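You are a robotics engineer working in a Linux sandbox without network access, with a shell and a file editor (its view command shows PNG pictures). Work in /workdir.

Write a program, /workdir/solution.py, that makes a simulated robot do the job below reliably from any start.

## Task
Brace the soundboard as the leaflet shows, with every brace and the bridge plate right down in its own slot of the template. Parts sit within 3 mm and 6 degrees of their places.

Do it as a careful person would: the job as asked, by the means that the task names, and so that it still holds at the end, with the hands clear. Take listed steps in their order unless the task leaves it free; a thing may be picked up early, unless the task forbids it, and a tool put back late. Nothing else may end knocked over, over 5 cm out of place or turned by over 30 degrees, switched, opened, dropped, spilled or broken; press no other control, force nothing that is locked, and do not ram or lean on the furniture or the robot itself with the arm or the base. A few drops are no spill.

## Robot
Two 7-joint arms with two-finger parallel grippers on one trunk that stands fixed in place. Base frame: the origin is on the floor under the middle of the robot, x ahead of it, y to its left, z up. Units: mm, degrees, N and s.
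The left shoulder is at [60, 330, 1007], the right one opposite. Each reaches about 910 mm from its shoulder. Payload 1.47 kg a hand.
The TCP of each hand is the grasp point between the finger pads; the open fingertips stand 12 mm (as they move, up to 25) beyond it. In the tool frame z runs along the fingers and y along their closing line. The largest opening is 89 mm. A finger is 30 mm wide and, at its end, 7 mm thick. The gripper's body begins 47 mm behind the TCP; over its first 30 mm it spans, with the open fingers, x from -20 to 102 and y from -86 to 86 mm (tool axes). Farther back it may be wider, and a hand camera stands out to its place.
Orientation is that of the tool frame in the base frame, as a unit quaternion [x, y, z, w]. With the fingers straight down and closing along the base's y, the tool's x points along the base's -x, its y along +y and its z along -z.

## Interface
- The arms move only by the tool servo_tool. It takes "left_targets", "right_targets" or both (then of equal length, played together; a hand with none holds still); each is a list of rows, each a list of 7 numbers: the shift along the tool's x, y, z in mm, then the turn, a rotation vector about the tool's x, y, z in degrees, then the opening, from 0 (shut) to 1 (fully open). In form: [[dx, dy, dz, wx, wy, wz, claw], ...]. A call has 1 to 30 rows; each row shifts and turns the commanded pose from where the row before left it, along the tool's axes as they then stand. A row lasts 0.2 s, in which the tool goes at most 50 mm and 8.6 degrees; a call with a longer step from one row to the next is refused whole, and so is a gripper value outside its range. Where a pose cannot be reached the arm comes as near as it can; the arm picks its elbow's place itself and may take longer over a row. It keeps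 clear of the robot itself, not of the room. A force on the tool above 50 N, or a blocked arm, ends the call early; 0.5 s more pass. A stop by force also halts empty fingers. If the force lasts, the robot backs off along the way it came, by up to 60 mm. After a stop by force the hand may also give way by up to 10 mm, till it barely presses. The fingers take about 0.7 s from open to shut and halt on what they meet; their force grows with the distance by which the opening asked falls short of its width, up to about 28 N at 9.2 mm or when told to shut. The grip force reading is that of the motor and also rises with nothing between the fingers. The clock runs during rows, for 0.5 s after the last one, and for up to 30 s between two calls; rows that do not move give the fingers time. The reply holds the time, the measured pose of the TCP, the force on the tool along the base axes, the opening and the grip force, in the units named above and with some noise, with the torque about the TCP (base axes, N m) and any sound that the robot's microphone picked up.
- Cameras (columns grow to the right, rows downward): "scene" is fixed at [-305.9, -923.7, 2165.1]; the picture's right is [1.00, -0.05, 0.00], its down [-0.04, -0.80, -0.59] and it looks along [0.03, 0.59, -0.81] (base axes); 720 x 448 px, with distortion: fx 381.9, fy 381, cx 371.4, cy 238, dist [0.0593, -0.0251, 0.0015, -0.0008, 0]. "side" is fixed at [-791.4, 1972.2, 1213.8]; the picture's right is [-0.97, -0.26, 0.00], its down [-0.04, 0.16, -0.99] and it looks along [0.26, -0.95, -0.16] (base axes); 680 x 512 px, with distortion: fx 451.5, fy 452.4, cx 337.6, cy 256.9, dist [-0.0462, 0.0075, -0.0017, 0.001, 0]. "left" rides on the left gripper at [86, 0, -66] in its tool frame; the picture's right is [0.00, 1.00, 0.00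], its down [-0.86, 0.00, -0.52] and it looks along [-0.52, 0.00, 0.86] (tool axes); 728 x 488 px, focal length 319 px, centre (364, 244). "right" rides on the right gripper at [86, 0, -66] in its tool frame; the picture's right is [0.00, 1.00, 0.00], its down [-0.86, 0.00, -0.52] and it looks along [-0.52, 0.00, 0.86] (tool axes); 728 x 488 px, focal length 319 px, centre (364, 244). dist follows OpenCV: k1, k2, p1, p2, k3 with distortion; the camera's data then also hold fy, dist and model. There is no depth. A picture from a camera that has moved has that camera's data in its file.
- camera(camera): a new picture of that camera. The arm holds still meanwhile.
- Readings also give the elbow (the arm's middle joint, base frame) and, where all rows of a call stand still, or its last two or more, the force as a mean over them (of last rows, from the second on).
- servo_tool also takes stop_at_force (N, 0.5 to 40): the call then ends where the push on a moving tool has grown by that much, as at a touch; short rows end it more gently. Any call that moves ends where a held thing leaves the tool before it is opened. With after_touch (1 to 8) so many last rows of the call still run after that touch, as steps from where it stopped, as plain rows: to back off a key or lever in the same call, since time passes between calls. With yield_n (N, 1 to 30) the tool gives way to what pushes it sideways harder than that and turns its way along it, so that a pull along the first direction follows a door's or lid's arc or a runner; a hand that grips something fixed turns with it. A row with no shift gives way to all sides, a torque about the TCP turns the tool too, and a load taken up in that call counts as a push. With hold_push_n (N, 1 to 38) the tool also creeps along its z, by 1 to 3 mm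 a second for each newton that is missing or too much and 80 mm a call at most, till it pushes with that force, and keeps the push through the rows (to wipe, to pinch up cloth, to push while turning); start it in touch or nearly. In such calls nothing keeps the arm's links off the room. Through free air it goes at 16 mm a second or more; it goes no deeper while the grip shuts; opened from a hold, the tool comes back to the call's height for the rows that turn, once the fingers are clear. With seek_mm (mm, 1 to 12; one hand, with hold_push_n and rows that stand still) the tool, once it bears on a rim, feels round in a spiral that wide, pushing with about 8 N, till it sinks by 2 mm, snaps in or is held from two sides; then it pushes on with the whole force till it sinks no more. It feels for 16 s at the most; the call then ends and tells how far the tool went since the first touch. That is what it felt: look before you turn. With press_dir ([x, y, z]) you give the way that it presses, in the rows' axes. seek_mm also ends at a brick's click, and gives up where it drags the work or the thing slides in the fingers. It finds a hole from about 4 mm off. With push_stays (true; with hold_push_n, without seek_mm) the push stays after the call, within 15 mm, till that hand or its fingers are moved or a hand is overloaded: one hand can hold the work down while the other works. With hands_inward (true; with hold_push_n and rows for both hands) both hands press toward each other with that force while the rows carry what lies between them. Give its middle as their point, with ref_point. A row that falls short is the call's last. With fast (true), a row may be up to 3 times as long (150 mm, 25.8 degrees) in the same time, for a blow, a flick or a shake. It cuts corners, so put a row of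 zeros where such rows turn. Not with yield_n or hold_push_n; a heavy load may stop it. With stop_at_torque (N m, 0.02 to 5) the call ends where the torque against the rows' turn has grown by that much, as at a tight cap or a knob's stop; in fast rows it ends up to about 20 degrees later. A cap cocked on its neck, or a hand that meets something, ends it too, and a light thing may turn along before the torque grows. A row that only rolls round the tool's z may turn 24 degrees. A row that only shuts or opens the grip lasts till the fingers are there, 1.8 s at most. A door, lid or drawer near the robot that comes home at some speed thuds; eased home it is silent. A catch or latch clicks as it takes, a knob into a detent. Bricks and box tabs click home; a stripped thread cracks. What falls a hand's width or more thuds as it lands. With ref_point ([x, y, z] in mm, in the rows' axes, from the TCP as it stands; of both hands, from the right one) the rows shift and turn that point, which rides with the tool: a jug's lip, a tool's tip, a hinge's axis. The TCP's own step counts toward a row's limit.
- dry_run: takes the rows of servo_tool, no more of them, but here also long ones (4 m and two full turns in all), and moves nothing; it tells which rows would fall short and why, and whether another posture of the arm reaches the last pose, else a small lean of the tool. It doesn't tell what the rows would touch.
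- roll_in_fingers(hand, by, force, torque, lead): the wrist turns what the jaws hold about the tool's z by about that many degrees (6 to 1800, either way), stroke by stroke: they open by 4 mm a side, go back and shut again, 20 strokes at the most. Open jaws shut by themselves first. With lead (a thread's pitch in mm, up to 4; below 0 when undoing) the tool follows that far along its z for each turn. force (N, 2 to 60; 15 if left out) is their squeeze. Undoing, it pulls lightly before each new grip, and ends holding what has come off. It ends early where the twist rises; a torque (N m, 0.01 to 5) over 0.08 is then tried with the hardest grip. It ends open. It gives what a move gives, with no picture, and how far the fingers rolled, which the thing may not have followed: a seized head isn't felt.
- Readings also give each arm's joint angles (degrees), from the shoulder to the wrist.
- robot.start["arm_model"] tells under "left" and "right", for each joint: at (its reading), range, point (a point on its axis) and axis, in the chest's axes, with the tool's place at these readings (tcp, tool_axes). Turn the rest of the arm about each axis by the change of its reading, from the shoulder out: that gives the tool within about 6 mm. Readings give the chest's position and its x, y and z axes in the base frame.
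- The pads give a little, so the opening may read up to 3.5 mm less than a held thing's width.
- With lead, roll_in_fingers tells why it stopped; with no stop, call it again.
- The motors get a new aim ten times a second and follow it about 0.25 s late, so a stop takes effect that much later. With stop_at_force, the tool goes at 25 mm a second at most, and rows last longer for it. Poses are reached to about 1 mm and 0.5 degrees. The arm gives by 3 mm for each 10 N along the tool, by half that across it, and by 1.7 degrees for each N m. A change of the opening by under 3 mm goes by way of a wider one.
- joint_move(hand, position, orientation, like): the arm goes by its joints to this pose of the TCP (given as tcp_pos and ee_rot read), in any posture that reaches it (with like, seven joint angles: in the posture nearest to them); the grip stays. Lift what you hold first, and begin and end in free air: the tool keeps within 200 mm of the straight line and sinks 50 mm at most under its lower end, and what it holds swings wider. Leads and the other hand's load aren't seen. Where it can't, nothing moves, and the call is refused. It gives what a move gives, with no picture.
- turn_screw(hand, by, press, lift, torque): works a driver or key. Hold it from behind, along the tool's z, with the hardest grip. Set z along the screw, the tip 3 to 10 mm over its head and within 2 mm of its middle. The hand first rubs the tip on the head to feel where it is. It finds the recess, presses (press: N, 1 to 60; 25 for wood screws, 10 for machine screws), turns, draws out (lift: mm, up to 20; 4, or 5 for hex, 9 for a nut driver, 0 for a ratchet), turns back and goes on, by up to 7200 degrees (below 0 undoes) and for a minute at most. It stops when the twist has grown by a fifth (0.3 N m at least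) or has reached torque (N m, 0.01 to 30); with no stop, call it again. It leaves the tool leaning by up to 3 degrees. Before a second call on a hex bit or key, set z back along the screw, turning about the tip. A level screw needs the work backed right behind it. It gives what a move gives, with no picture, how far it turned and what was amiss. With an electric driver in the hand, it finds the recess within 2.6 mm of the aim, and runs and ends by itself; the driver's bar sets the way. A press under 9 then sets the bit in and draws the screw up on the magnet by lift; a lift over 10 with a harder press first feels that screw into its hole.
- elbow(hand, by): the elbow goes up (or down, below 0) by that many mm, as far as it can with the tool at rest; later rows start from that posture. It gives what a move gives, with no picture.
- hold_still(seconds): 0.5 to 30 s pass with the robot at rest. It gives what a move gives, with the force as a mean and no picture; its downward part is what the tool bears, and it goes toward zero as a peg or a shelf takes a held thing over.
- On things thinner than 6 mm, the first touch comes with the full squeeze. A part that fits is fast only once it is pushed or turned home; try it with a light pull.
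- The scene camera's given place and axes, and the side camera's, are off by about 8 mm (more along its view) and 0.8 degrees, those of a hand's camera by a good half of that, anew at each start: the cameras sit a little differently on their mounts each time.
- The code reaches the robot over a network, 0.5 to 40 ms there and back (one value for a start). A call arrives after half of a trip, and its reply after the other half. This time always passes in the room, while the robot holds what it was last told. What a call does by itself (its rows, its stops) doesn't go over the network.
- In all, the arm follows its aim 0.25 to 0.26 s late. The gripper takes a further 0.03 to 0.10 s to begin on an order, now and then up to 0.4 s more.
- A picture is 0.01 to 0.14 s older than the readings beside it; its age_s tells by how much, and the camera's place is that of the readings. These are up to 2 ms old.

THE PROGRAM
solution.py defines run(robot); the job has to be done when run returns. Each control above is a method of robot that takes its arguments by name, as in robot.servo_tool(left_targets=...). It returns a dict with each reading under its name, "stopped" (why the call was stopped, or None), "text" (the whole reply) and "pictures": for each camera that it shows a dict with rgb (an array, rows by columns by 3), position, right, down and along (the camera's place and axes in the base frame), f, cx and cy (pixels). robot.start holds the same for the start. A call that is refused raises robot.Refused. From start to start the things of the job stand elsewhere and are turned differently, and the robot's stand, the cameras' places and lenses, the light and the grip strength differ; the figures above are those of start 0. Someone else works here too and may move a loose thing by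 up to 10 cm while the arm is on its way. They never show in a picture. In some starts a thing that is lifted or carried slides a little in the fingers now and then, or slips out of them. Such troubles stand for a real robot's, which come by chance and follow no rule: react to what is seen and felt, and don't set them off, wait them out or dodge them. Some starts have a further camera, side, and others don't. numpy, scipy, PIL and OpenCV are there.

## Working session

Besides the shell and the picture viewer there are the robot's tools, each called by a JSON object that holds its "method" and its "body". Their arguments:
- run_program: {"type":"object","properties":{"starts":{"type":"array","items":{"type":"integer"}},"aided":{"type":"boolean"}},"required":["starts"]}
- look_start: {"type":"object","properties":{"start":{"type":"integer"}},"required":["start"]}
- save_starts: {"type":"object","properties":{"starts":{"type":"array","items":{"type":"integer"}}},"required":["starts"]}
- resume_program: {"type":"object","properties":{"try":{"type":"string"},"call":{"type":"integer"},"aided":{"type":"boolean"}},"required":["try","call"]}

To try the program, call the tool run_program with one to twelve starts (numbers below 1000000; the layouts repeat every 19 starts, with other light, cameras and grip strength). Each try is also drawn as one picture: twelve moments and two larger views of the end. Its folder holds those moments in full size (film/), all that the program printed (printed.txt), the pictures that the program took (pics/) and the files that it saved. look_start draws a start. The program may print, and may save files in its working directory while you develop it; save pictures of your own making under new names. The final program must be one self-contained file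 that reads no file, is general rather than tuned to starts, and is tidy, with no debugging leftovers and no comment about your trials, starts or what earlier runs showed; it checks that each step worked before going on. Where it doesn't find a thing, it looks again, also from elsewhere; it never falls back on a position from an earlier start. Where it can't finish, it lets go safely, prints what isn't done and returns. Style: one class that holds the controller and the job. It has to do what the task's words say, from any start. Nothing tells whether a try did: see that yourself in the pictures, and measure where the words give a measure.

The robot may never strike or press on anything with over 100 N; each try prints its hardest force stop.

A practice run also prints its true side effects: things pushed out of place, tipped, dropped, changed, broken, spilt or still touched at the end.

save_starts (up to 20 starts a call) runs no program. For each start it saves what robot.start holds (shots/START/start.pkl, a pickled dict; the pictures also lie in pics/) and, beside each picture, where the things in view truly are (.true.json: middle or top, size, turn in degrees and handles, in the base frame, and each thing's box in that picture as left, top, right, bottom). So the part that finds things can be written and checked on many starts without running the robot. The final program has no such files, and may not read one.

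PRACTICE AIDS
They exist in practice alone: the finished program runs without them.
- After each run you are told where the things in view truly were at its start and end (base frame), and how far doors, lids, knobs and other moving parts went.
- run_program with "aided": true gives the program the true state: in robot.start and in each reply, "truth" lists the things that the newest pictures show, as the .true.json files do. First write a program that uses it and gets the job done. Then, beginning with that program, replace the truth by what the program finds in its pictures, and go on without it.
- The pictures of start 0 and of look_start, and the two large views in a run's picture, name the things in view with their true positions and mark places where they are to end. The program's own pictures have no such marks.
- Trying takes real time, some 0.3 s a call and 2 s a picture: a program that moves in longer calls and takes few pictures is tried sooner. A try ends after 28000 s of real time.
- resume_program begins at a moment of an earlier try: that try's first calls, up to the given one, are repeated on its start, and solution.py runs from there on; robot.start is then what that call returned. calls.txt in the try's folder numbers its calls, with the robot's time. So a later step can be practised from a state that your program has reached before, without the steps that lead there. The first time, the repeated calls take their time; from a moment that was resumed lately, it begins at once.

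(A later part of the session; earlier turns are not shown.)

```bash
cd /workdir; mkdir -p v; python3 -c "
import cv2,numpy as np
for cam in ['left','right','scene']:
  for j,rng in enumerate([range(0,6),range(6,12),range(12,18)]):
    ims=[cv2.imread(f'shots/{s}/pics/000_{cam}.png') for s in rng]
    ims=[cv2.resize(i,(728,488)) for i in ims]
    cv2.imwrite(f'v/{cam}{j}.png',np.vstack([np.hstack(ims[i:i+2]) for i in (0,2,4)]))
"
```

```text
(no output)
```

View /workdir/v/left0.png

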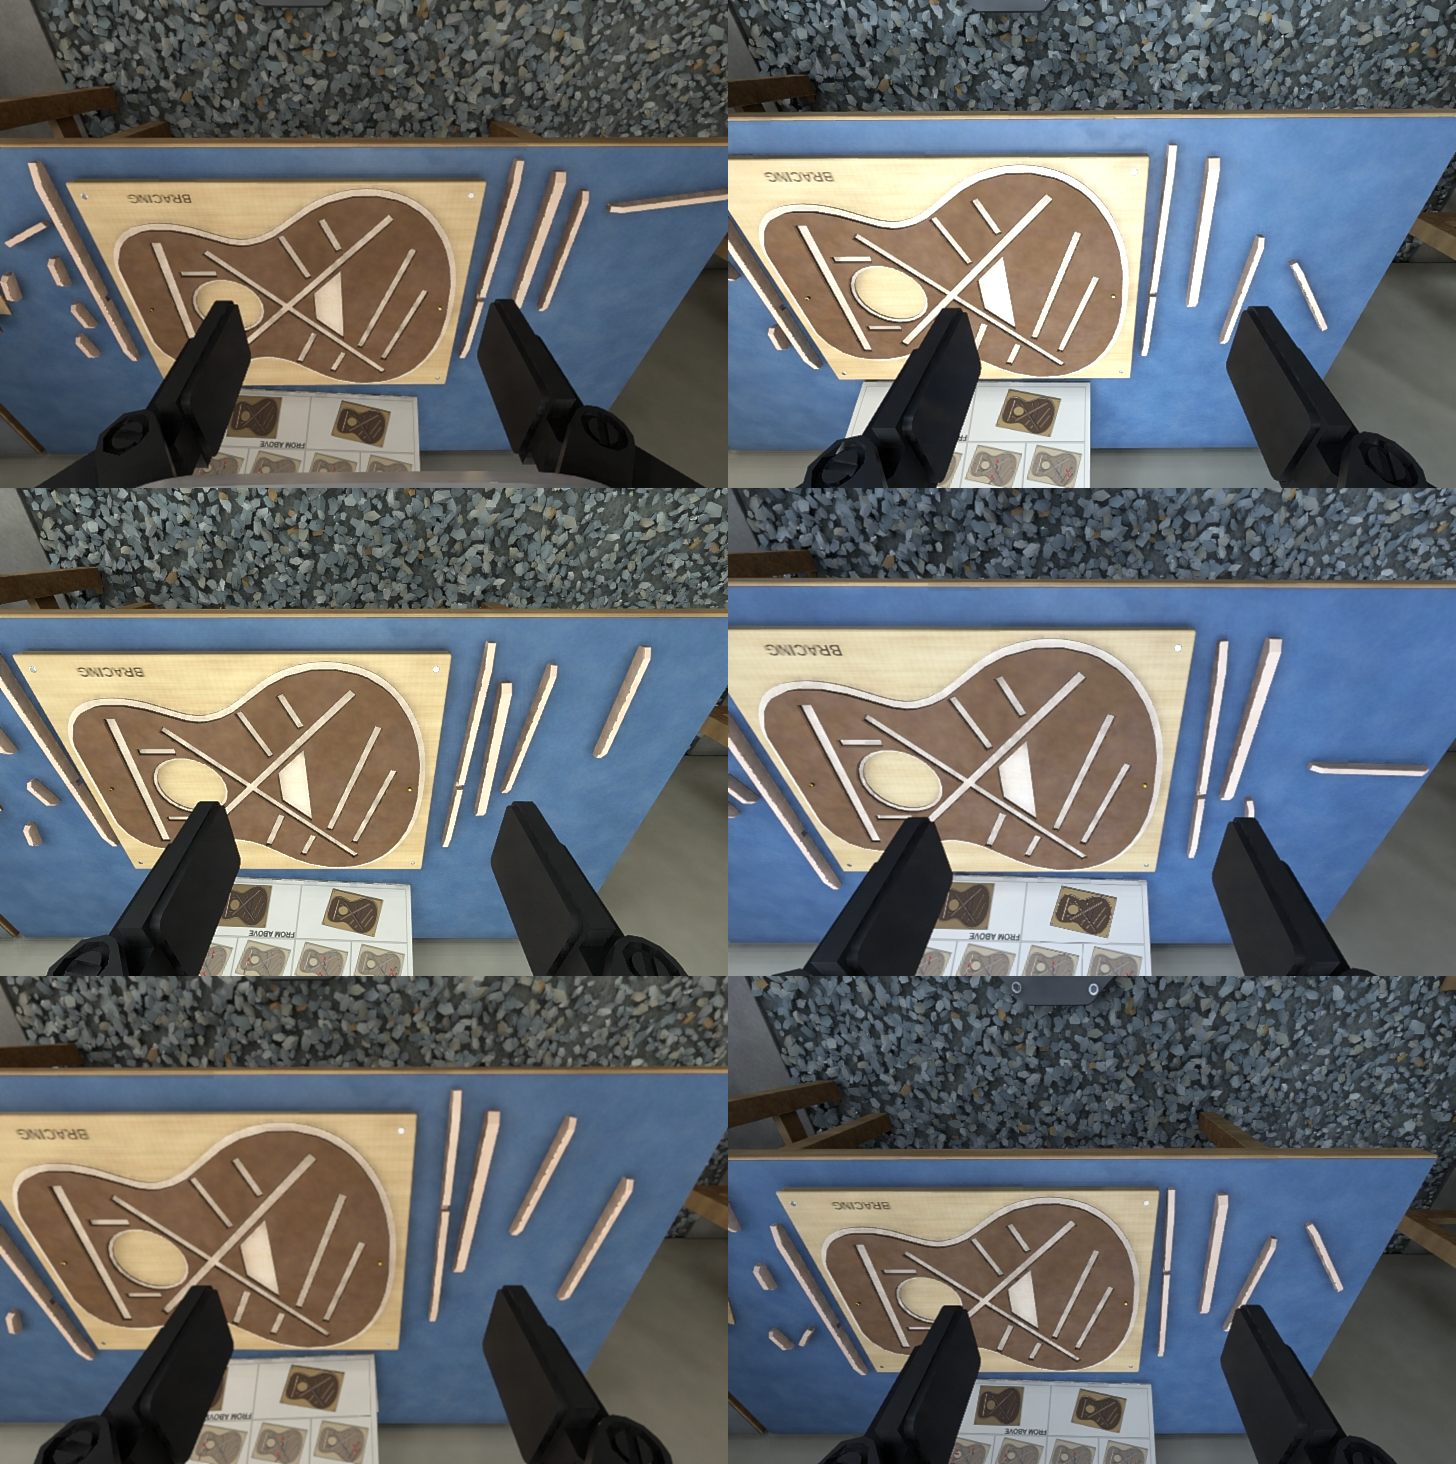

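View /workdir/v/right1.png

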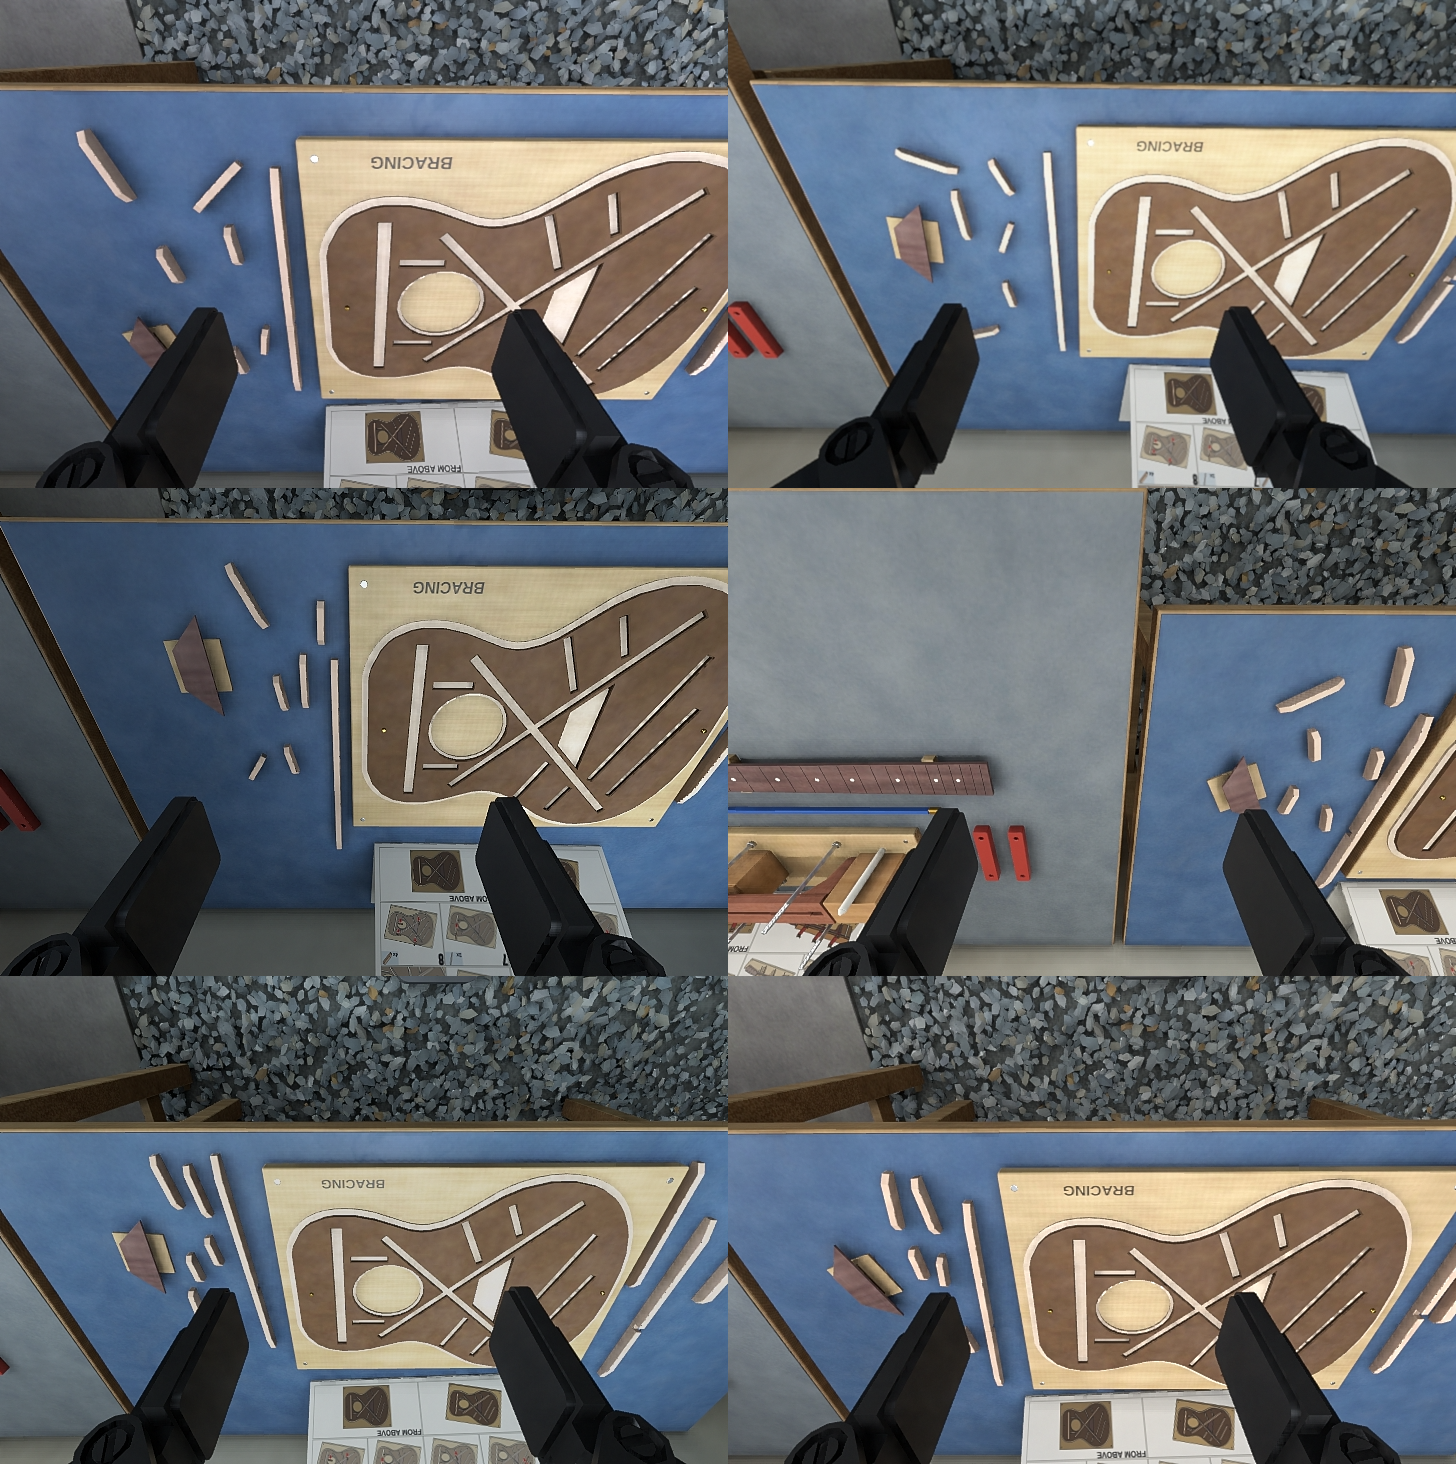

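```bash
cd /workdir; cat > lib0.py <<'EOF'
import numpy as np, cv2, pickle
from scipy.spatial.transform import Rotation as Rot
DOWN=np.diag([-1.,1,-1])
def Rz(a): return Rot.from_euler('z',a,degrees=True).as_matrix()
def Ry(a): return Rot.from_euler('y',a,degrees=True).as_matrix()
def Rx(a): return Rot.from_euler('x',a,degrees=True).as_matrix()
class B:
    def __init__(s,robot):
        s.r=robot; s.last=robot.start; s.claw={'left':1.,'right':1.}; s.log=[]
    def pose(s,h):
        return np.array(s.last[h+'_tcp_pos'],float),Rot.from_quat(s.last[h+'_ee_rot']).as_matrix()
    def rows(s,h,p1,R1,step=45,claw=None):
        p0,R0=s.pose(h); p1=np.array(p1,float)
        rv=Rot.from_matrix(R0.T@R1).as_rotvec(degrees=True)
        n=max(1,int(np.ceil(max(np.linalg.norm(p1-p0)/step,np.linalg.norm(rv)/8))))
        if claw is not None: s.claw[h]=claw
        out=[];R=R0
        for i in range(n):
            out.append(list(R.T@(p1-p0)/n)+list(rv/n)+[s.claw[h]])
            R=R@Rot.from_rotvec(rv/n,degrees=True).as_matrix()
        return [[float(v) for v in r] for r in out]
    def go(s,h,p,R,claw=None,step=45,**k):
        rows=s.rows(h,p,R,step,claw)
        for i in range(0,len(rows),30):
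            s.last=s.r.servo_tool(**{h+'_targets':rows[i:i+30]},**k)
        q,Q=s.pose(h)
        print('go',h,np.round(p,1),'err',np.round(q-p,1),np.round(Rot.from_matrix(Q@R.T).as_rotvec(degrees=True),2),s.last['stopped'],'F',s.last[h+'_force'],'w',s.last[h+'_gripper_width'],'t',s.last['time_s'],list(s.last.get('pictures',{})))
    def pic(s,h):
        r=s.r.camera(camera=h); s.log.append(r); return r
    def save(s): pickle.dump(s.log,open('log.pkl','wb'))
EOF
cat lib0.py > solution.py; cat >> solution.py <<'EOF'
def run(robot):
    b=B(robot)
    b.go('right',[400,-350,1050],DOWN)
    print(b.last['text'])
    b.go('left',[600,80,1050],Ry(-25)@DOWN)
    r=b.pic('left'); print(r['text']); print(r.keys())
    b.go('left',[720,80,1020],Ry(-25)@DOWN); b.pic('left')
    b.go('left',[790,20,960],Ry(-25)@DOWN); b.pic('left')
    b.go('left',[790,150,960],Ry(-25)@DOWN); b.pic('left')
    b.go('left',[600,80,1000],DOWN); b.pic('left')
    b.go('left',[600,80,950],Ry(31)@DOWN); b.pic('left')
    b.go('left',[600,400,900],DOWN); b.pic('left')
    b.go('left',[700,340,830],Rz(-90)@DOWN); b.pic('left')
    b.go('right',[600,-350,900],DOWN); b.pic('right')
    b.go('right',[650,-230,830],Rz(90)@DOWN); b.pic('right')
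    b.save()
EOF
```

```text
(no output)
```

{"method": "run_program", "body": {"starts": [0], "aided": true}}

```text
start 0: the program ran to its end; ended at 20 s after 21 calls; force stops 0; side effects: none; picture: runs/002_start0/film.png
truly, at the start (base frame, mm): notched brace middle [626.0, 371.0, 748.0], turned -2.0 degrees; bridging brace middle [628.0, -217.0, 748.0], turned -1.0 degrees; wide brace middle [578.0, 431.0, 748.0], turned -1.0 degrees; long tone bar middle [590.0, 474.0, 748.0], turned 0.0 degrees; short tone bar middle [503.0, 595.0, 748.0], turned -82.0 degrees; finger brace middle [550.0, -277.0, 748.0], turned -64.0 degrees; stub brace middle [614.0, -262.0, 748.0], turned -6.0 degrees; stub brace middle [700.0, -265.0, 748.0], turned 10.0 degrees; finger brace middle [499.0, -376.0, 748.0], turned -3.0 degrees; stub brace middle [643.0, -349.0, 748.0], turned -16.0 degrees; stub brace middle [772.0, -291.0, 748.0], turned 10.0 degrees; bridge plate middle [661.0, -415.0, 755.0], turned -98.0 degrees
truly, at the end (base frame, mm): notched brace middle [626.0, 371.0, 748.0], turned -2.0 degrees; bridging brace middle [628.0, -217.0, 748.0], turned -1.0 degrees; wide brace middle [578.0, 431.0, 748.0], turned -1.0 degrees; long tone bar middle [590.0, 474.0, 748.0], turned 0.0 degrees; short tone bar middle [503.0, 595.0, 748.0], turned -82.0 degrees; finger brace middle [550.0, -277.0, 748.0], turned -64.0 degrees; stub brace middle [614.0, -262.0, 748.0], turned -6.0 degrees; stub brace middle [700.0, -265.0, 748.0], turned 10.0 degrees; finger brace middle [499.0, -376.0, 748.0], turned -3.0 degrees; stub brace middle [643.0, -349.0, 748.0], turned -16.0 degrees; stub brace middle [772.0, -291.0, 748.0], turned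 10.0 degrees; bridge plate middle [661.0, -415.0, 755.0], turned -98.0 degrees; plate rest middle [661.0, -415.0, 747.0], turned -98.0 degrees
go right [ 400 -350 1050] err [ 0.  -1.1 -0.4] [0.23 0.11 0.11] None F [-0.2, 0.3, 0.5] w 89.0 t 1.8 []
time_s: 1.8
left_tcp_pos: [424.3, 185.0, 1059.8]
left_ee_rot: [0.0, 1.0, 0.0, 0.0]
left_force: [0.4, -0.2, -0.9]
left_ft_torque: [0.0, 0.01, 0.01]
left_gripper_width: 88.9
left_grasp_force: 0.0
left_joint angles: [38.9, -17.6, -14.7, 119.0, -4.5, 78.1, -154.2]
left_elbow: [33.9, 367.1, 1302.7]
right_tcp_pos: [400.0, -351.1, 1049.6]
right_ee_rot: [-0.001, 1.0, 0.002, -0.001]
right_force: [-0.2, 0.3, 0.5]
right_ft_torque: [-0.03, 0.0, 0.01]
right_gripper_width: 89.0
right_grasp_force: 0.1
right_joint angles: [49.4, -37.7, -39.3, 127.9, -22.7, 83.6, -160.8]
right_elbow: [-10.8, -464.2, 1265.0]
right joints allow a turn about the tool's z of: [360.0, -70.0]
chest position: [-0.0, 0.0, 1007.1]
chest axes: [[1.0, 0.0, 0.0001], [0.0, 1.0, 0.0], [-0.0001, 0.0, 1.0]]
go left [ 600   80 1050] err [1.  0.6 0.2] [-0.05  0.18  0.22] None F [0.1, -0.2, -0.6] w 88.9 t 4.0 []
taken
dict_keys(['stopped', 'text', 'taken', 'truth', 'pictures'])
go left [ 720   80 1020] err [-0.1 -1.4  0.7] [ 0.05 -0.07 -0.22] None F [-0.2, 0.3, -0.5] w 88.9 t 5.3 []
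go left [790  20 960] err [ 0.7 -0.2  5.6] [-0.09 -0.41 -0.14] None F [0.6, 0.7, 2.4] w 88.9 t 6.5 []
go left [790 150 960] err [-0.5 -1.5 -6.5] [0.34 0.29 0.07] None F [-0.6, 0.3, 0.0] w 88.9 t 8.4 []
go left [ 600   80 1000] err [-0.6  1.6 -0.8] [-0.34  0.    0.23] None F [-0.4, -0.6, 0.2] w 88.9 t 10.6 []
go left [600  80 950] err [-0.2  0.7 13.8] [-0.08 -7.93  0.14] None F [-0.2, 0.2, 0.5] w 88.9 t 12.2 []
go left [600 400 900] err [ 0.5  2.4 -0.1] [0.11 0.23 0.11] None F [-0.4, 0.5, 0.1] w 88.9 t 14.6 []
go left [700 340 830] err [-65.   40.6  46.1] [-0.17 -0.17 59.73] None F [0.9, 0.3, -0.1] w 88.9 t 16.2 []
go right [ 600 -350  900] err [0.2 3.  1.1] [0.11 0.11 0.11] None F [0.4, 0.5, -0.5] w 89.0 t 18.1 []
go right [ 650 -230  830] err [-27.9 -66.9  38. ] [  0.    0.  -49.4] None F [-0.2, -0.6, -0.2] w 89.0 t 19.8 []
```

```bash
cd /workdir; ls -R runs/002_start0 | head -70; cat runs/002_start0/calls.txt | cut -c1-250
```

```text
runs/002_start0:
calls.txt
film
film.png
log.pkl
pics
printed.txt
solution.py

runs/002_start0/film:
00_0s.png
01_0s.png
02_5s.png
03_5s.png
04_5s.png
05_11s.png
06_11s.png
07_16s.png
08_16s.png
09_16s.png
10_20s.png
11_20s.png

runs/002_start0/pics:
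000_left.json
000_left.png
000_right.json
000_right.png
000_scene.json
000_scene.png
000_side.json
000_side.png
003_left.json
003_left.png
006_left.json
006_left.png
008_left.json
008_left.png
010_left.json
010_left.png
013_left.json
013_left.png
015_left.json
015_left.png
017_left.json
017_left.png
020_left.json
020_left.png
022_right.json
022_right.png
024_right.json
024_right.png
1 1.8 s servo_tool
2 4.0 s servo_tool
3 4.0 s camera
4 5.3 s servo_tool
5 5.3 s camera
6 6.5 s servo_tool
7 6.5 s camera
8 8.4 s servo_tool
9 8.4 s camera
10 10.6 s servo_tool
11 10.6 s camera
12 12.2 s servo_tool
13 12.2 s camera
14 14.6 s servo_tool
15 14.6 s camera
16 16.2 s servo_tool
17 16.2 s camera
18 18.1 s servo_tool
19 18.1 s camera
20 19.8 s servo_tool
21 19.8 s camera
```

View /workdir/runs/002_start0/film.png

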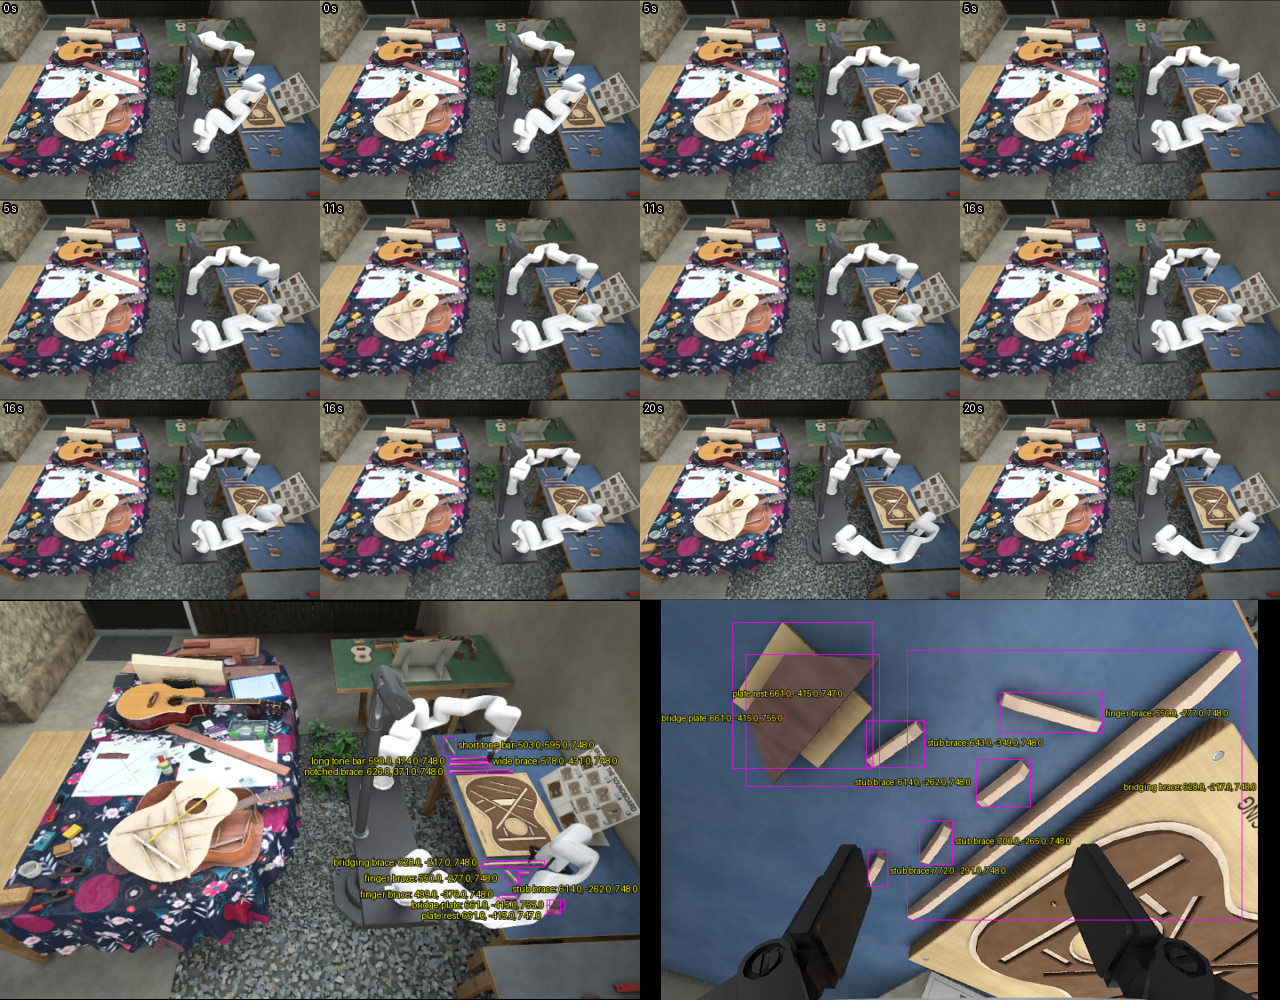

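```bash
cd /workdir; python3 -c "
import cv2,numpy as np
ims=[cv2.rotate(cv2.imread(f'runs/002_start0/pics/{n}_left.png'),cv2.ROTATE_180) for n in ['003','006','008','010']]
cv2.imwrite('v/a.png',np.vstack([np.hstack(ims[:2]),np.hstack(ims[2:])]))
ims=[cv2.imread(f'runs/002_start0/pics/{n}.png') for n in ['013_left','015_left','017_left','020_left','022_right','024_right']]
cv2.imwrite('v/b.png',np.vstack([np.hstack(ims[:2]),np.hstack(ims[2:4]),np.hstack(ims[4:])]))
"
```

```text
(no output)
```

View /workdir/v/a.png

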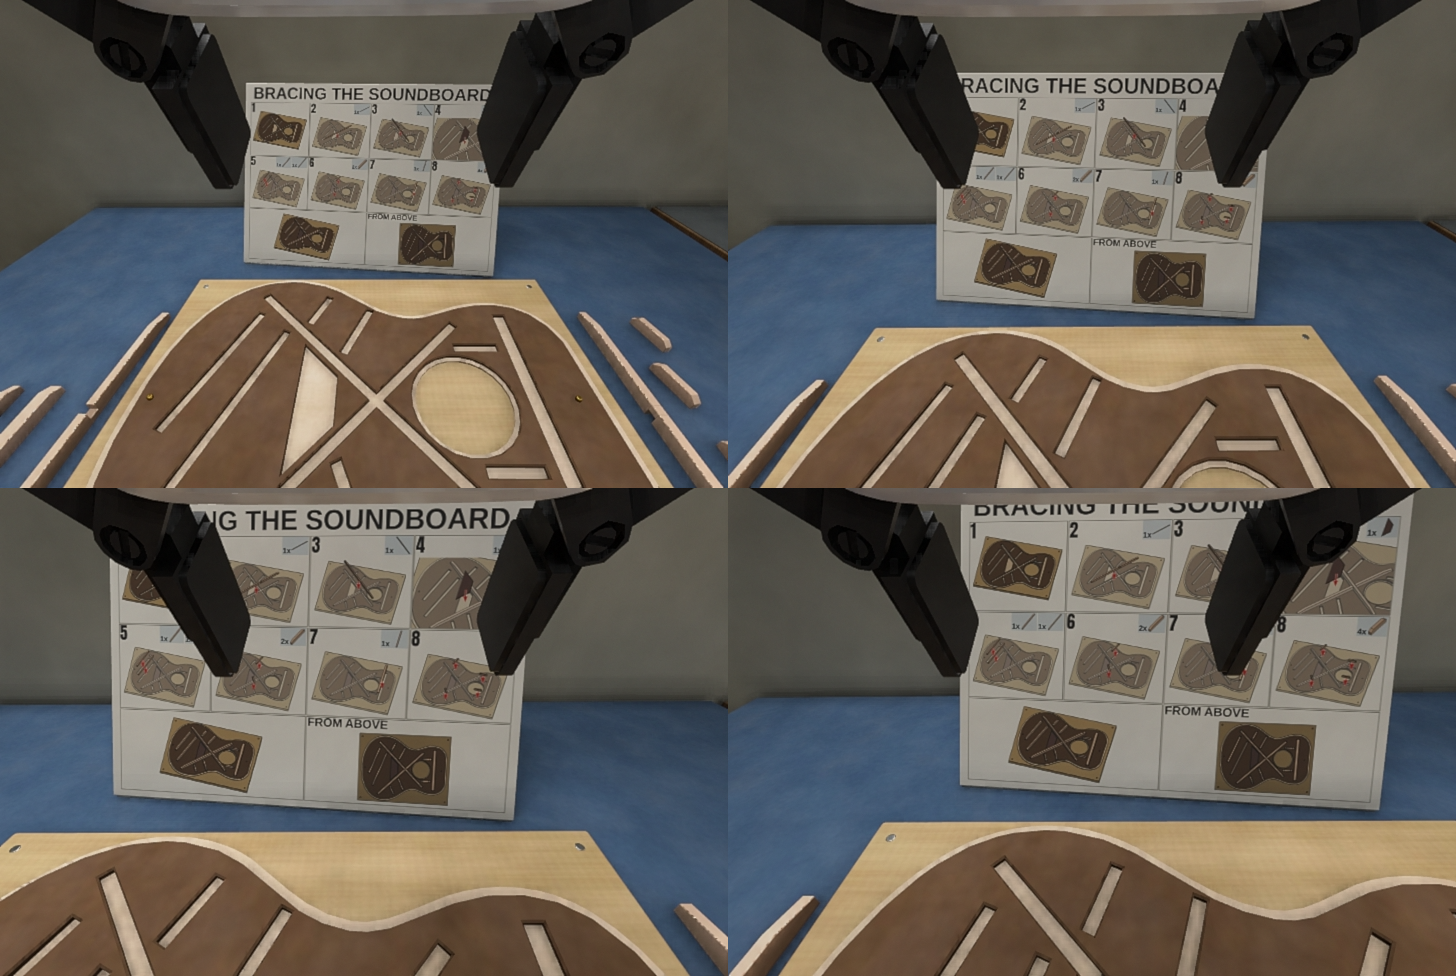

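View /workdir/v/b.png

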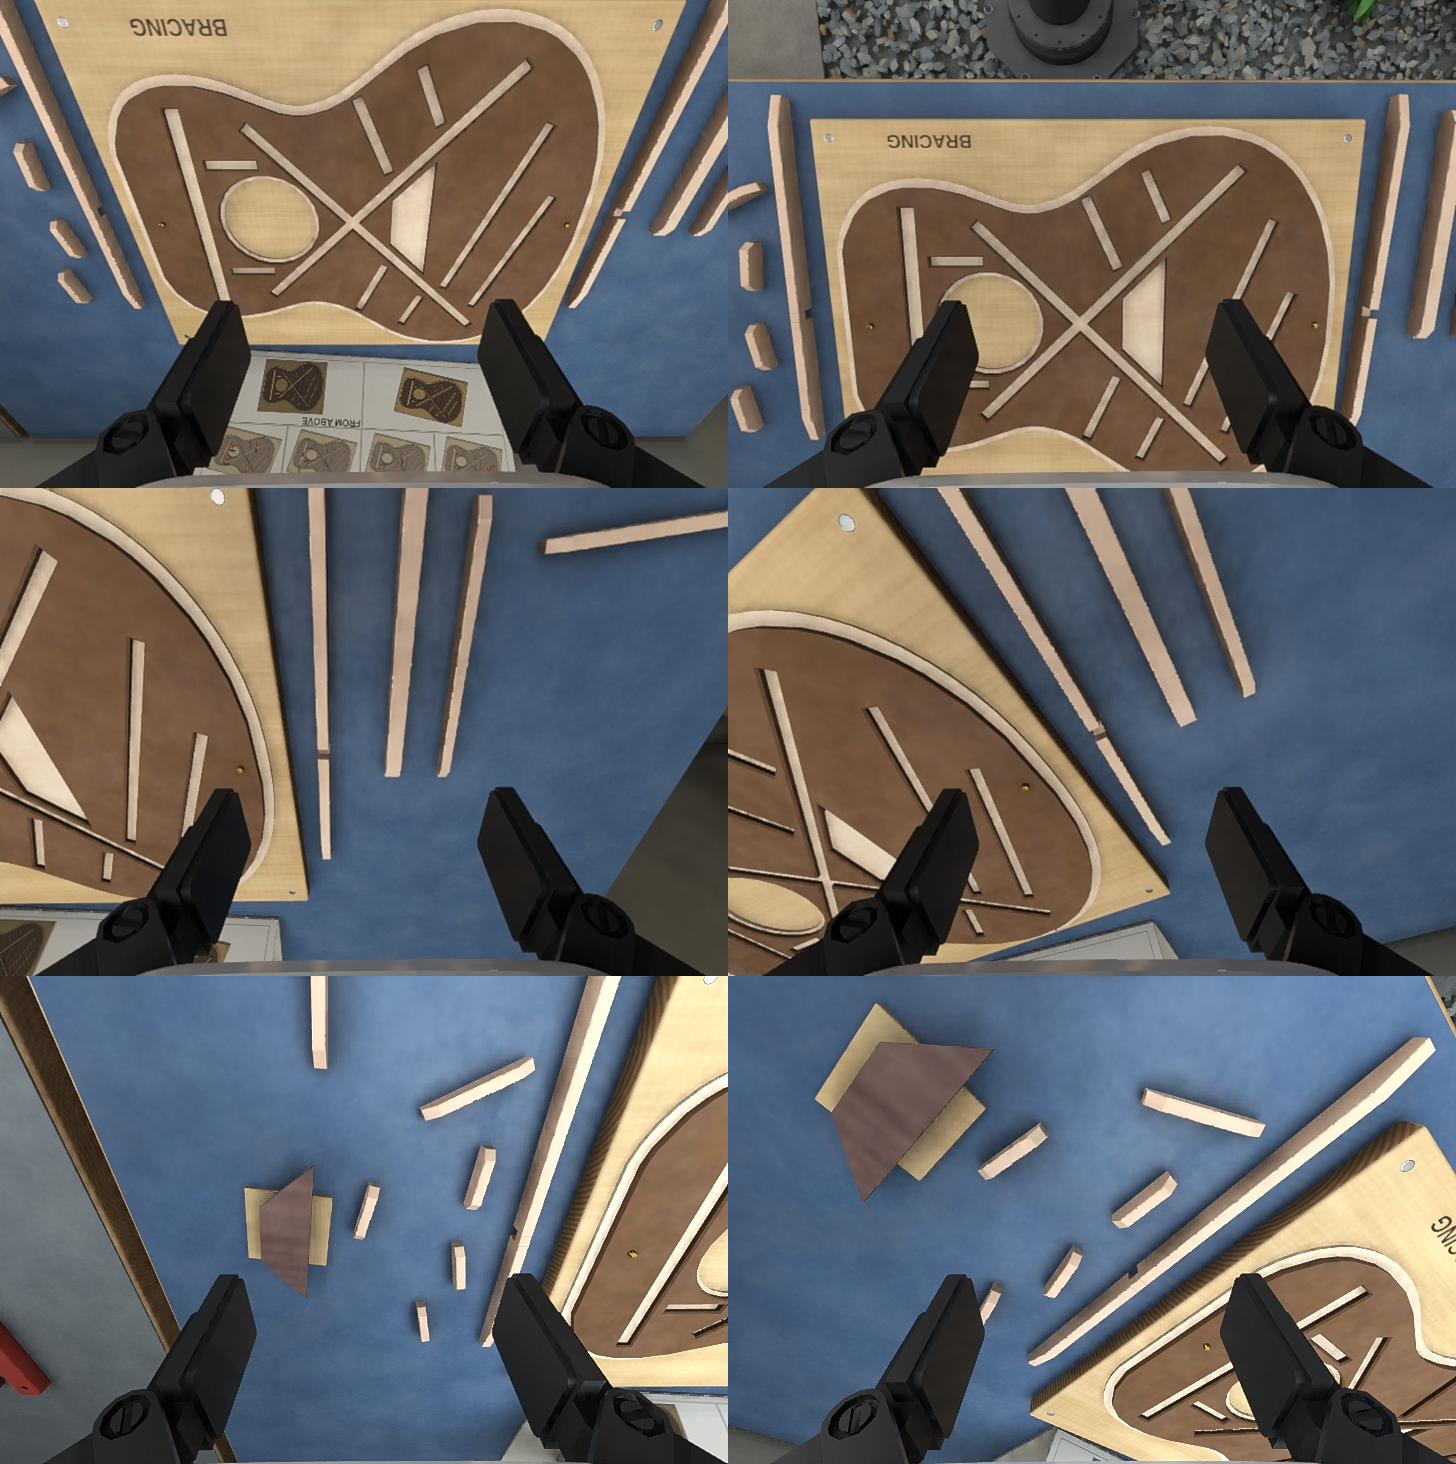

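```bash
cd /workdir; cat > geo.py <<'EOF'
import numpy as np, cv2, json, pickle
def load(p):
    c=json.load(open(p+'.json')); c={k:(np.array(v) if isinstance(v,list) else v) for k,v in c.items()}
    c['rgb']=cv2.imread(p+'.png')[:,:,::-1].copy(); return c
def ray(c,u,v):
    d=c['along']+c['right']*(u-c['cx'])/c['f']+c['down']*(v-c['cy'])/c['f']; return d/np.linalg.norm(d)
def tri(obs):
    A=np.zeros((3,3));b=np.zeros(3)
    for c,u,v in obs:
        d=ray(c,u,v);M=np.eye(3)-np.outer(d,d);A+=M;b+=M@c['position']
    return np.linalg.solve(A,b)
def proj(c,P):
    d=np.asarray(P,float)-c['position']; z=d@c['along']
    return np.stack([c['cx']+c['f']*(d@c['right'])/z,c['cy']+c['f']*(d@c['down'])/z],-1)
def onz(c,u,v,z):
    d=ray(c,u,v); return c['position']+d*(z-c['position'][2])/d[2]
def warp(c,o,ex,ey,w,h,s):
    X,Y=np.meshgrid(np.arange(int(w*s))/s,np.arange(int(h*s))/s)
    P=np.asarray(o)+X[...,None]*np.asarray(ex)+Y[...,None]*np.asarray(ey)
    uv=proj(c,P).astype(np.float32)
    return cv2.remap(c['rgb'],uv[...,0],uv[...,1],cv2.INTER_CUBIC)
def save(n,rgb): cv2.imwrite(n,rgb[:,:,::-1])
EOF
python3 -c "
from geo import *
a,b,c,d=[load(f'runs/002_start0/pics/{n}_left') for n in ['003','006','008','010']]
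f=lambda u,v:(727-u,487-v)
print('BL',tri([(a,*f(244,262)),(b,*f(936-728,300)),(c,*f(113,794-488)),(d,*f(960-728,785-488))]))
print('BR',tri([(a,*f(493,276)),(b,*f(1255-728,318)),(c,*f(515,820-488)),(d,*f(1379-728,810-488))]))
print('TL',tri([(a,*f(246,83)),(d,*f(961-728,496-488))]))
im=cv2.rotate(c['rgb'],cv2.ROTATE_180)[0:340,100:540]
save('v/a.png',cv2.resize(im,None,fx=3.3,fy=3.3,interpolation=cv2.INTER_CUBIC))
"
```

```text
BL [933.07929638 289.21953332 740.49636647]
BR [ 899.92485186 -131.66559733  738.45290489]
TL [1108.84199298  288.1228135   995.70089526]
```

View /workdir/v/a.png

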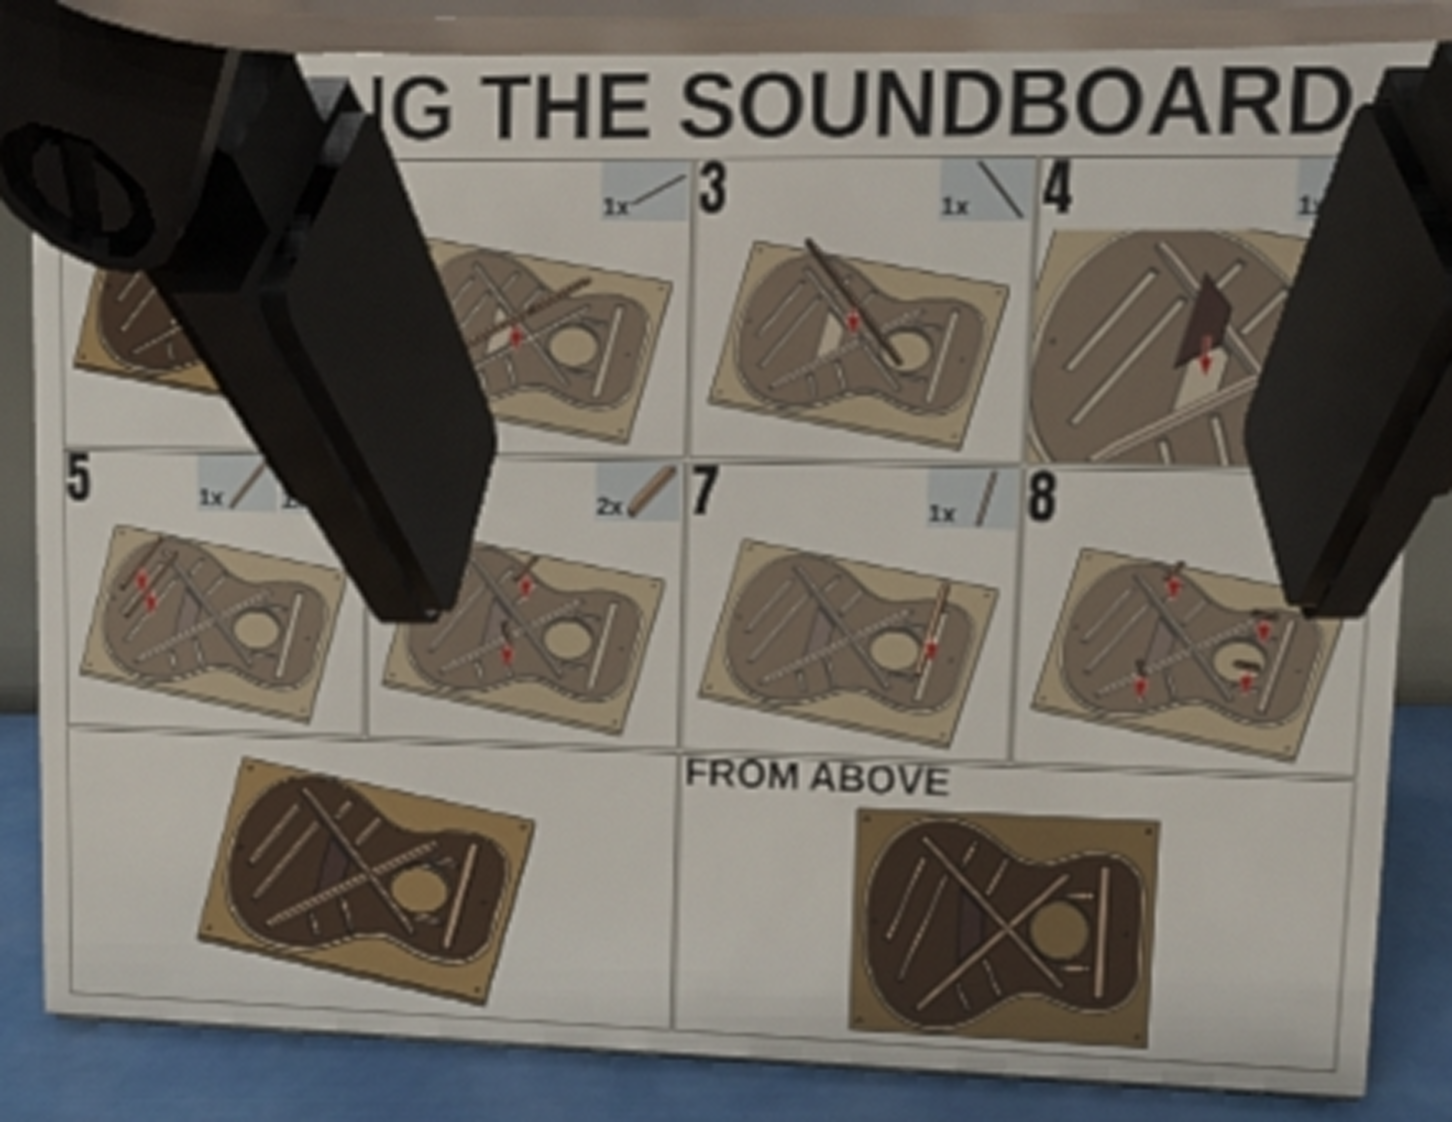

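```bash
cd /workdir; cat > kin.py <<'EOF'
import numpy as np, pickle
from scipy.spatial.transform import Rotation as Rot
def fk(m,q):
    R=np.eye(3);t=np.zeros(3);ax=[];pts=[]
    for a,p,q0,qi in zip(m['axis'],m['point'],m['at'],q):
        a=np.array(a);a=a/np.linalg.norm(a);p=np.array(p)
        ax.append(R@a);pts.append(R@p+t)
        Ri=Rot.from_rotvec(a*np.radians(qi-q0)).as_matrix()
        t=R@(p-Ri@p)+t;R=R@Ri
    return R@np.array(m['tcp'])+t,R@np.array(m['tool_axes']).T,np.array(ax),np.array(pts)
EOF
python3 -c "
from kin import *
from geo import *
np.set_printoptions(precision=2,suppress=True)
for s in [0,1,5]:
  d=pickle.load(open(f'shots/{s}/start.pkl','rb'))
  for h in ['left','right']:
    m=d['arm_model'][h]
    p,R,ax,pts=fk(m,[0]*7)
    if s==0: print(h,p,R,ax,pts,sep='\n')
    else: print(p)
for s in range(19):
  d=pickle.load(open(f'shots/{s}/start.pkl','rb'))
  o=[]
  for h in ['left','right']:
    c=d['pictures'][h];R=Rot.from_quat(d[h+'_ee_rot']).as_matrix()
    o+=[R.T@(c['position']-d[h+'_tcp_pos']),c['f'],c['rgb'].shape[:2],c['cx'],c['cy'],np.round(R.T@c['along'],4).tolist(),'dist' in c]
  print(s,*o)
"
```

```text
left
[-40.94 330.   882.26]
[[-1.  0.  0.]
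 [-0. -1.  0.]
 [ 0.  0.  1.]]
[[ 0.  0. -1.]
 [ 0.  1.  0.]
 [-0. -0. -1.]
 [ 0.  1. -0.]
 [-0. -0. -1.]
 [-0.  1. -0.]
 [-0. -0. -1.]]
[[ 60.   330.     0.  ]
 [ 60.   330.     0.  ]
 [ 60.05 329.99 293.01]
 [112.53 329.96 293.  ]
 [ 35.03 329.99 635.46]
 [ 35.03 329.99 635.46]
 [-40.96 330.   732.46]]
right
[ -40.95 -329.97  882.41]
[[-1. -0.  0.]
 [ 0. -1.  0.]
 [ 0.  0.  1.]]
[[ 0.  0.  1.]
 [-0.  1.  0.]
 [ 0. -0.  1.]
 [-0.  1. -0.]
 [ 0.  0.  1.]
 [-0.  1. -0.]
 [ 0.  0.  1.]]
[[  60.   -330.      0.  ]
 [  60.   -330.      0.  ]
 [  59.97 -329.97  292.97]
 [ 112.5  -329.96  293.05]
 [  35.03 -329.99  635.61]
 [  35.03 -329.99  635.61]
 [ -40.96 -329.98  732.61]]
[-40.92 330.   882.35]
[ -41.07 -330.02  882.29]
[-40.82 329.97 882.23]
[ -40.9  -330.    882.27]
0 [ 86.    0.5 -67.5] 319.1 (488, 728) 364.0 244.0 [-0.5165, -0.0002, 0.8563] False [ 87.    0.3 -66.5] 319.1 (488, 728) 364.0 244.0 [-0.5165, -0.0002, 0.8563] False
1 [ 86.1   0.1 -67.4] 319.1 (488, 728) 364.0 244.0 [-0.5151, 0.0004, 0.8572] False [ 87.07   0.4  -66.17] 319.1 (488, 728) 364.0 244.0 [-0.514, -0.0003, 0.8577] False
2 [ 86.8   0.  -67.5] 319.1 (488, 728) 364.0 244.0 [-0.5173, -0.001, 0.8558] False [ 86.8  -0.5 -66.9] 319.1 (488, 728) 364.0 244.0 [-0.5177, -0.0007, 0.8556] False
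3 [ 86.7  -0.3 -67.6] 319.1 (488, 728) 364.0 244.0 [-0.5177, 0.0013, 0.8555] False [ 86.8  -0.8 -66.6] 319.1 (488, 728) 364.0 244.0 [-0.518, 0.0013, 0.8554] False
4 [ 86.4   0.3 -67.1] 319.1 (488, 728) 364.0 244.0 [-0.5168, 0.0013, 0.8561] False [ 86.8   0.8 -66.6] 319.1 (488, 728) 364.0 244.0 [-0.5171, 0.0011, 0.8559] False
5 [ 86.8   0.  -67.2] 319.1 (488, 728) 364.0 244.0 [-0.5175, -0.0002, 0.8557] False [ 86.4  -0.6 -66.5] 319.1 (488, 728) 364.0 244.0 [-0.5172, -0.0001, 0.8559] False
6 [ 86.5  -0.1 -67.3] 319.1 (488, 728) 364.0 244.0 [-0.5171, -0.0012, 0.8559] False [ 85.9  -0.2 -66.6] 319.1 (488, 728) 364.0 244.0 [-0.5173, -0.0014, 0.8559] False
7 [ 85.9  -0.1 -66.9] 319.1 (488, 728) 364.0 244.0 [-0.5177, 0.0, 0.8555] False [ 85.97   0.5  -66.27] 319.1 (488, 728) 364.0 244.0 [-0.5172, -0.0005, 0.8558] False
8 [ 86.8   0.1 -67. ] 319.1 (488, 728) 364.0 244.0 [-0.5185, 0.0004, 0.8551] False [ 87.3  -0.5 -67. ] 319.1 (488, 728) 364.0 244.0 [-0.5184, 0.0003, 0.8551] False
9 [ 86.9   0.2 -67.7] 319.1 (488, 728) 364.0 244.0 [-0.5167, 0.0, 0.8561] False [ 86.9  -0.4 -66.9] 319.1 (488, 728) 364.0 244.0 [-0.517, -0.0002, 0.8559] False
10 [ 86.3  -0.4 -67.6] 319.1 (488, 728) 364.0 244.0 [-0.5166, -0.0001, 0.8562] False [ 85.57   0.   -66.57] 319.1 (488, 728) 364.0 244.0 [-0.5157, -0.0007, 0.8567] False
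11 [ 86.2   0.3 -67.5] 319.1 (488, 728) 364.0 244.0 [-0.5169, -0.0006, 0.856] False [ 86.9   0.3 -66.8] 319.1 (488, 728) 364.0 244.0 [-0.5173, -0.0006, 0.8558] False
12 [ 85.7   0.1 -67.3] 319.1 (488, 728) 364.0 244.0 [-0.5162, 0.0009, 0.8564] False [ 85.8   0.5 -66.5] 319.1 (488, 728) 364.0 244.0 [-0.5158, 0.0009, 0.8567] False
13 [ 86.1  -0.5 -67.4] 319.1 (488, 728) 364.0 244.0 [-0.5178, 0.0004, 0.8555] False [ 85.67   0.7  -66.87] 319.1 (488, 728) 364.0 244.0 [-0.5167, -0.0006, 0.8562] False
14 [ 86.9   0.3 -67.3] 319.1 (488, 728) 364.0 244.0 [-0.5168, 0.0006, 0.8561] False [ 87.2   0.  -66.7] 319.1 (488, 728) 364.0 244.0 [-0.5172, 0.0004, 0.8559] False
15 [ 85.8   0.1 -67.1] 319.1 (488, 728) 364.0 244.0 [-0.5177, -0.0009, 0.8555] False [ 86.37   0.5  -66.57] 319.1 (488, 728) 364.0 244.0 [-0.517, -0.0015, 0.856] False
16 [ 86.5  -0.3 -67.2] 319.1 (488, 728) 364.0 244.0 [-0.519, 0.0001, 0.8548] False [ 85.7   0.3 -66.4] 319.1 (488, 728) 364.0 244.0 [-0.5191, 0.0003, 0.8547] False
17 [ 86.2   0.1 -67.2] 319.1 (488, 728) 364.0 244.0 [-0.5157, -0.0006, 0.8567] False [ 86.1   0.3 -66.5] 319.1 (488, 728) 364.0 244.0 [-0.5155, -0.0009, 0.8569] False
18 [ 86.8  -0.4 -67.2] 319.1 (488, 728) 364.0 244.0 [-0.5185, 0.0017, 0.8551] False [ 86.07  -0.67 -66.57] 319.1 (488, 728) 364.0 244.0 [-0.5175, 0.0021, 0.8556] False
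```

```bash
cd /workdir; python3 -c "
from geo import *
ims=[]
for s in range(19):
    c=load(f'shots/{s}/pics/000_left'); r=load(f'shots/{s}/pics/000_right')
    a=warp(c,[1000,700,762],[0,-1,0],[-1,0,0],1400,800,0.34); b=warp(r,[1000,700,762],[0,-1,0],[-1,0,0],1400,800,0.34)
    k=int((700-(c['position'][1]+r['position'][1])/2)*.34)
    a[:,k:]=b[:,k:]
    cv2.putText(a,str(s),(5,20),0,.7,(255,255,0),2)
    ims.append(a)
ims+= [ims[0]*0]*2
save('v/a.png',np.vstack([np.hstack(ims[i:i+3]) for i in range(0,21,3)]))
"
```

```text
(no output)
```

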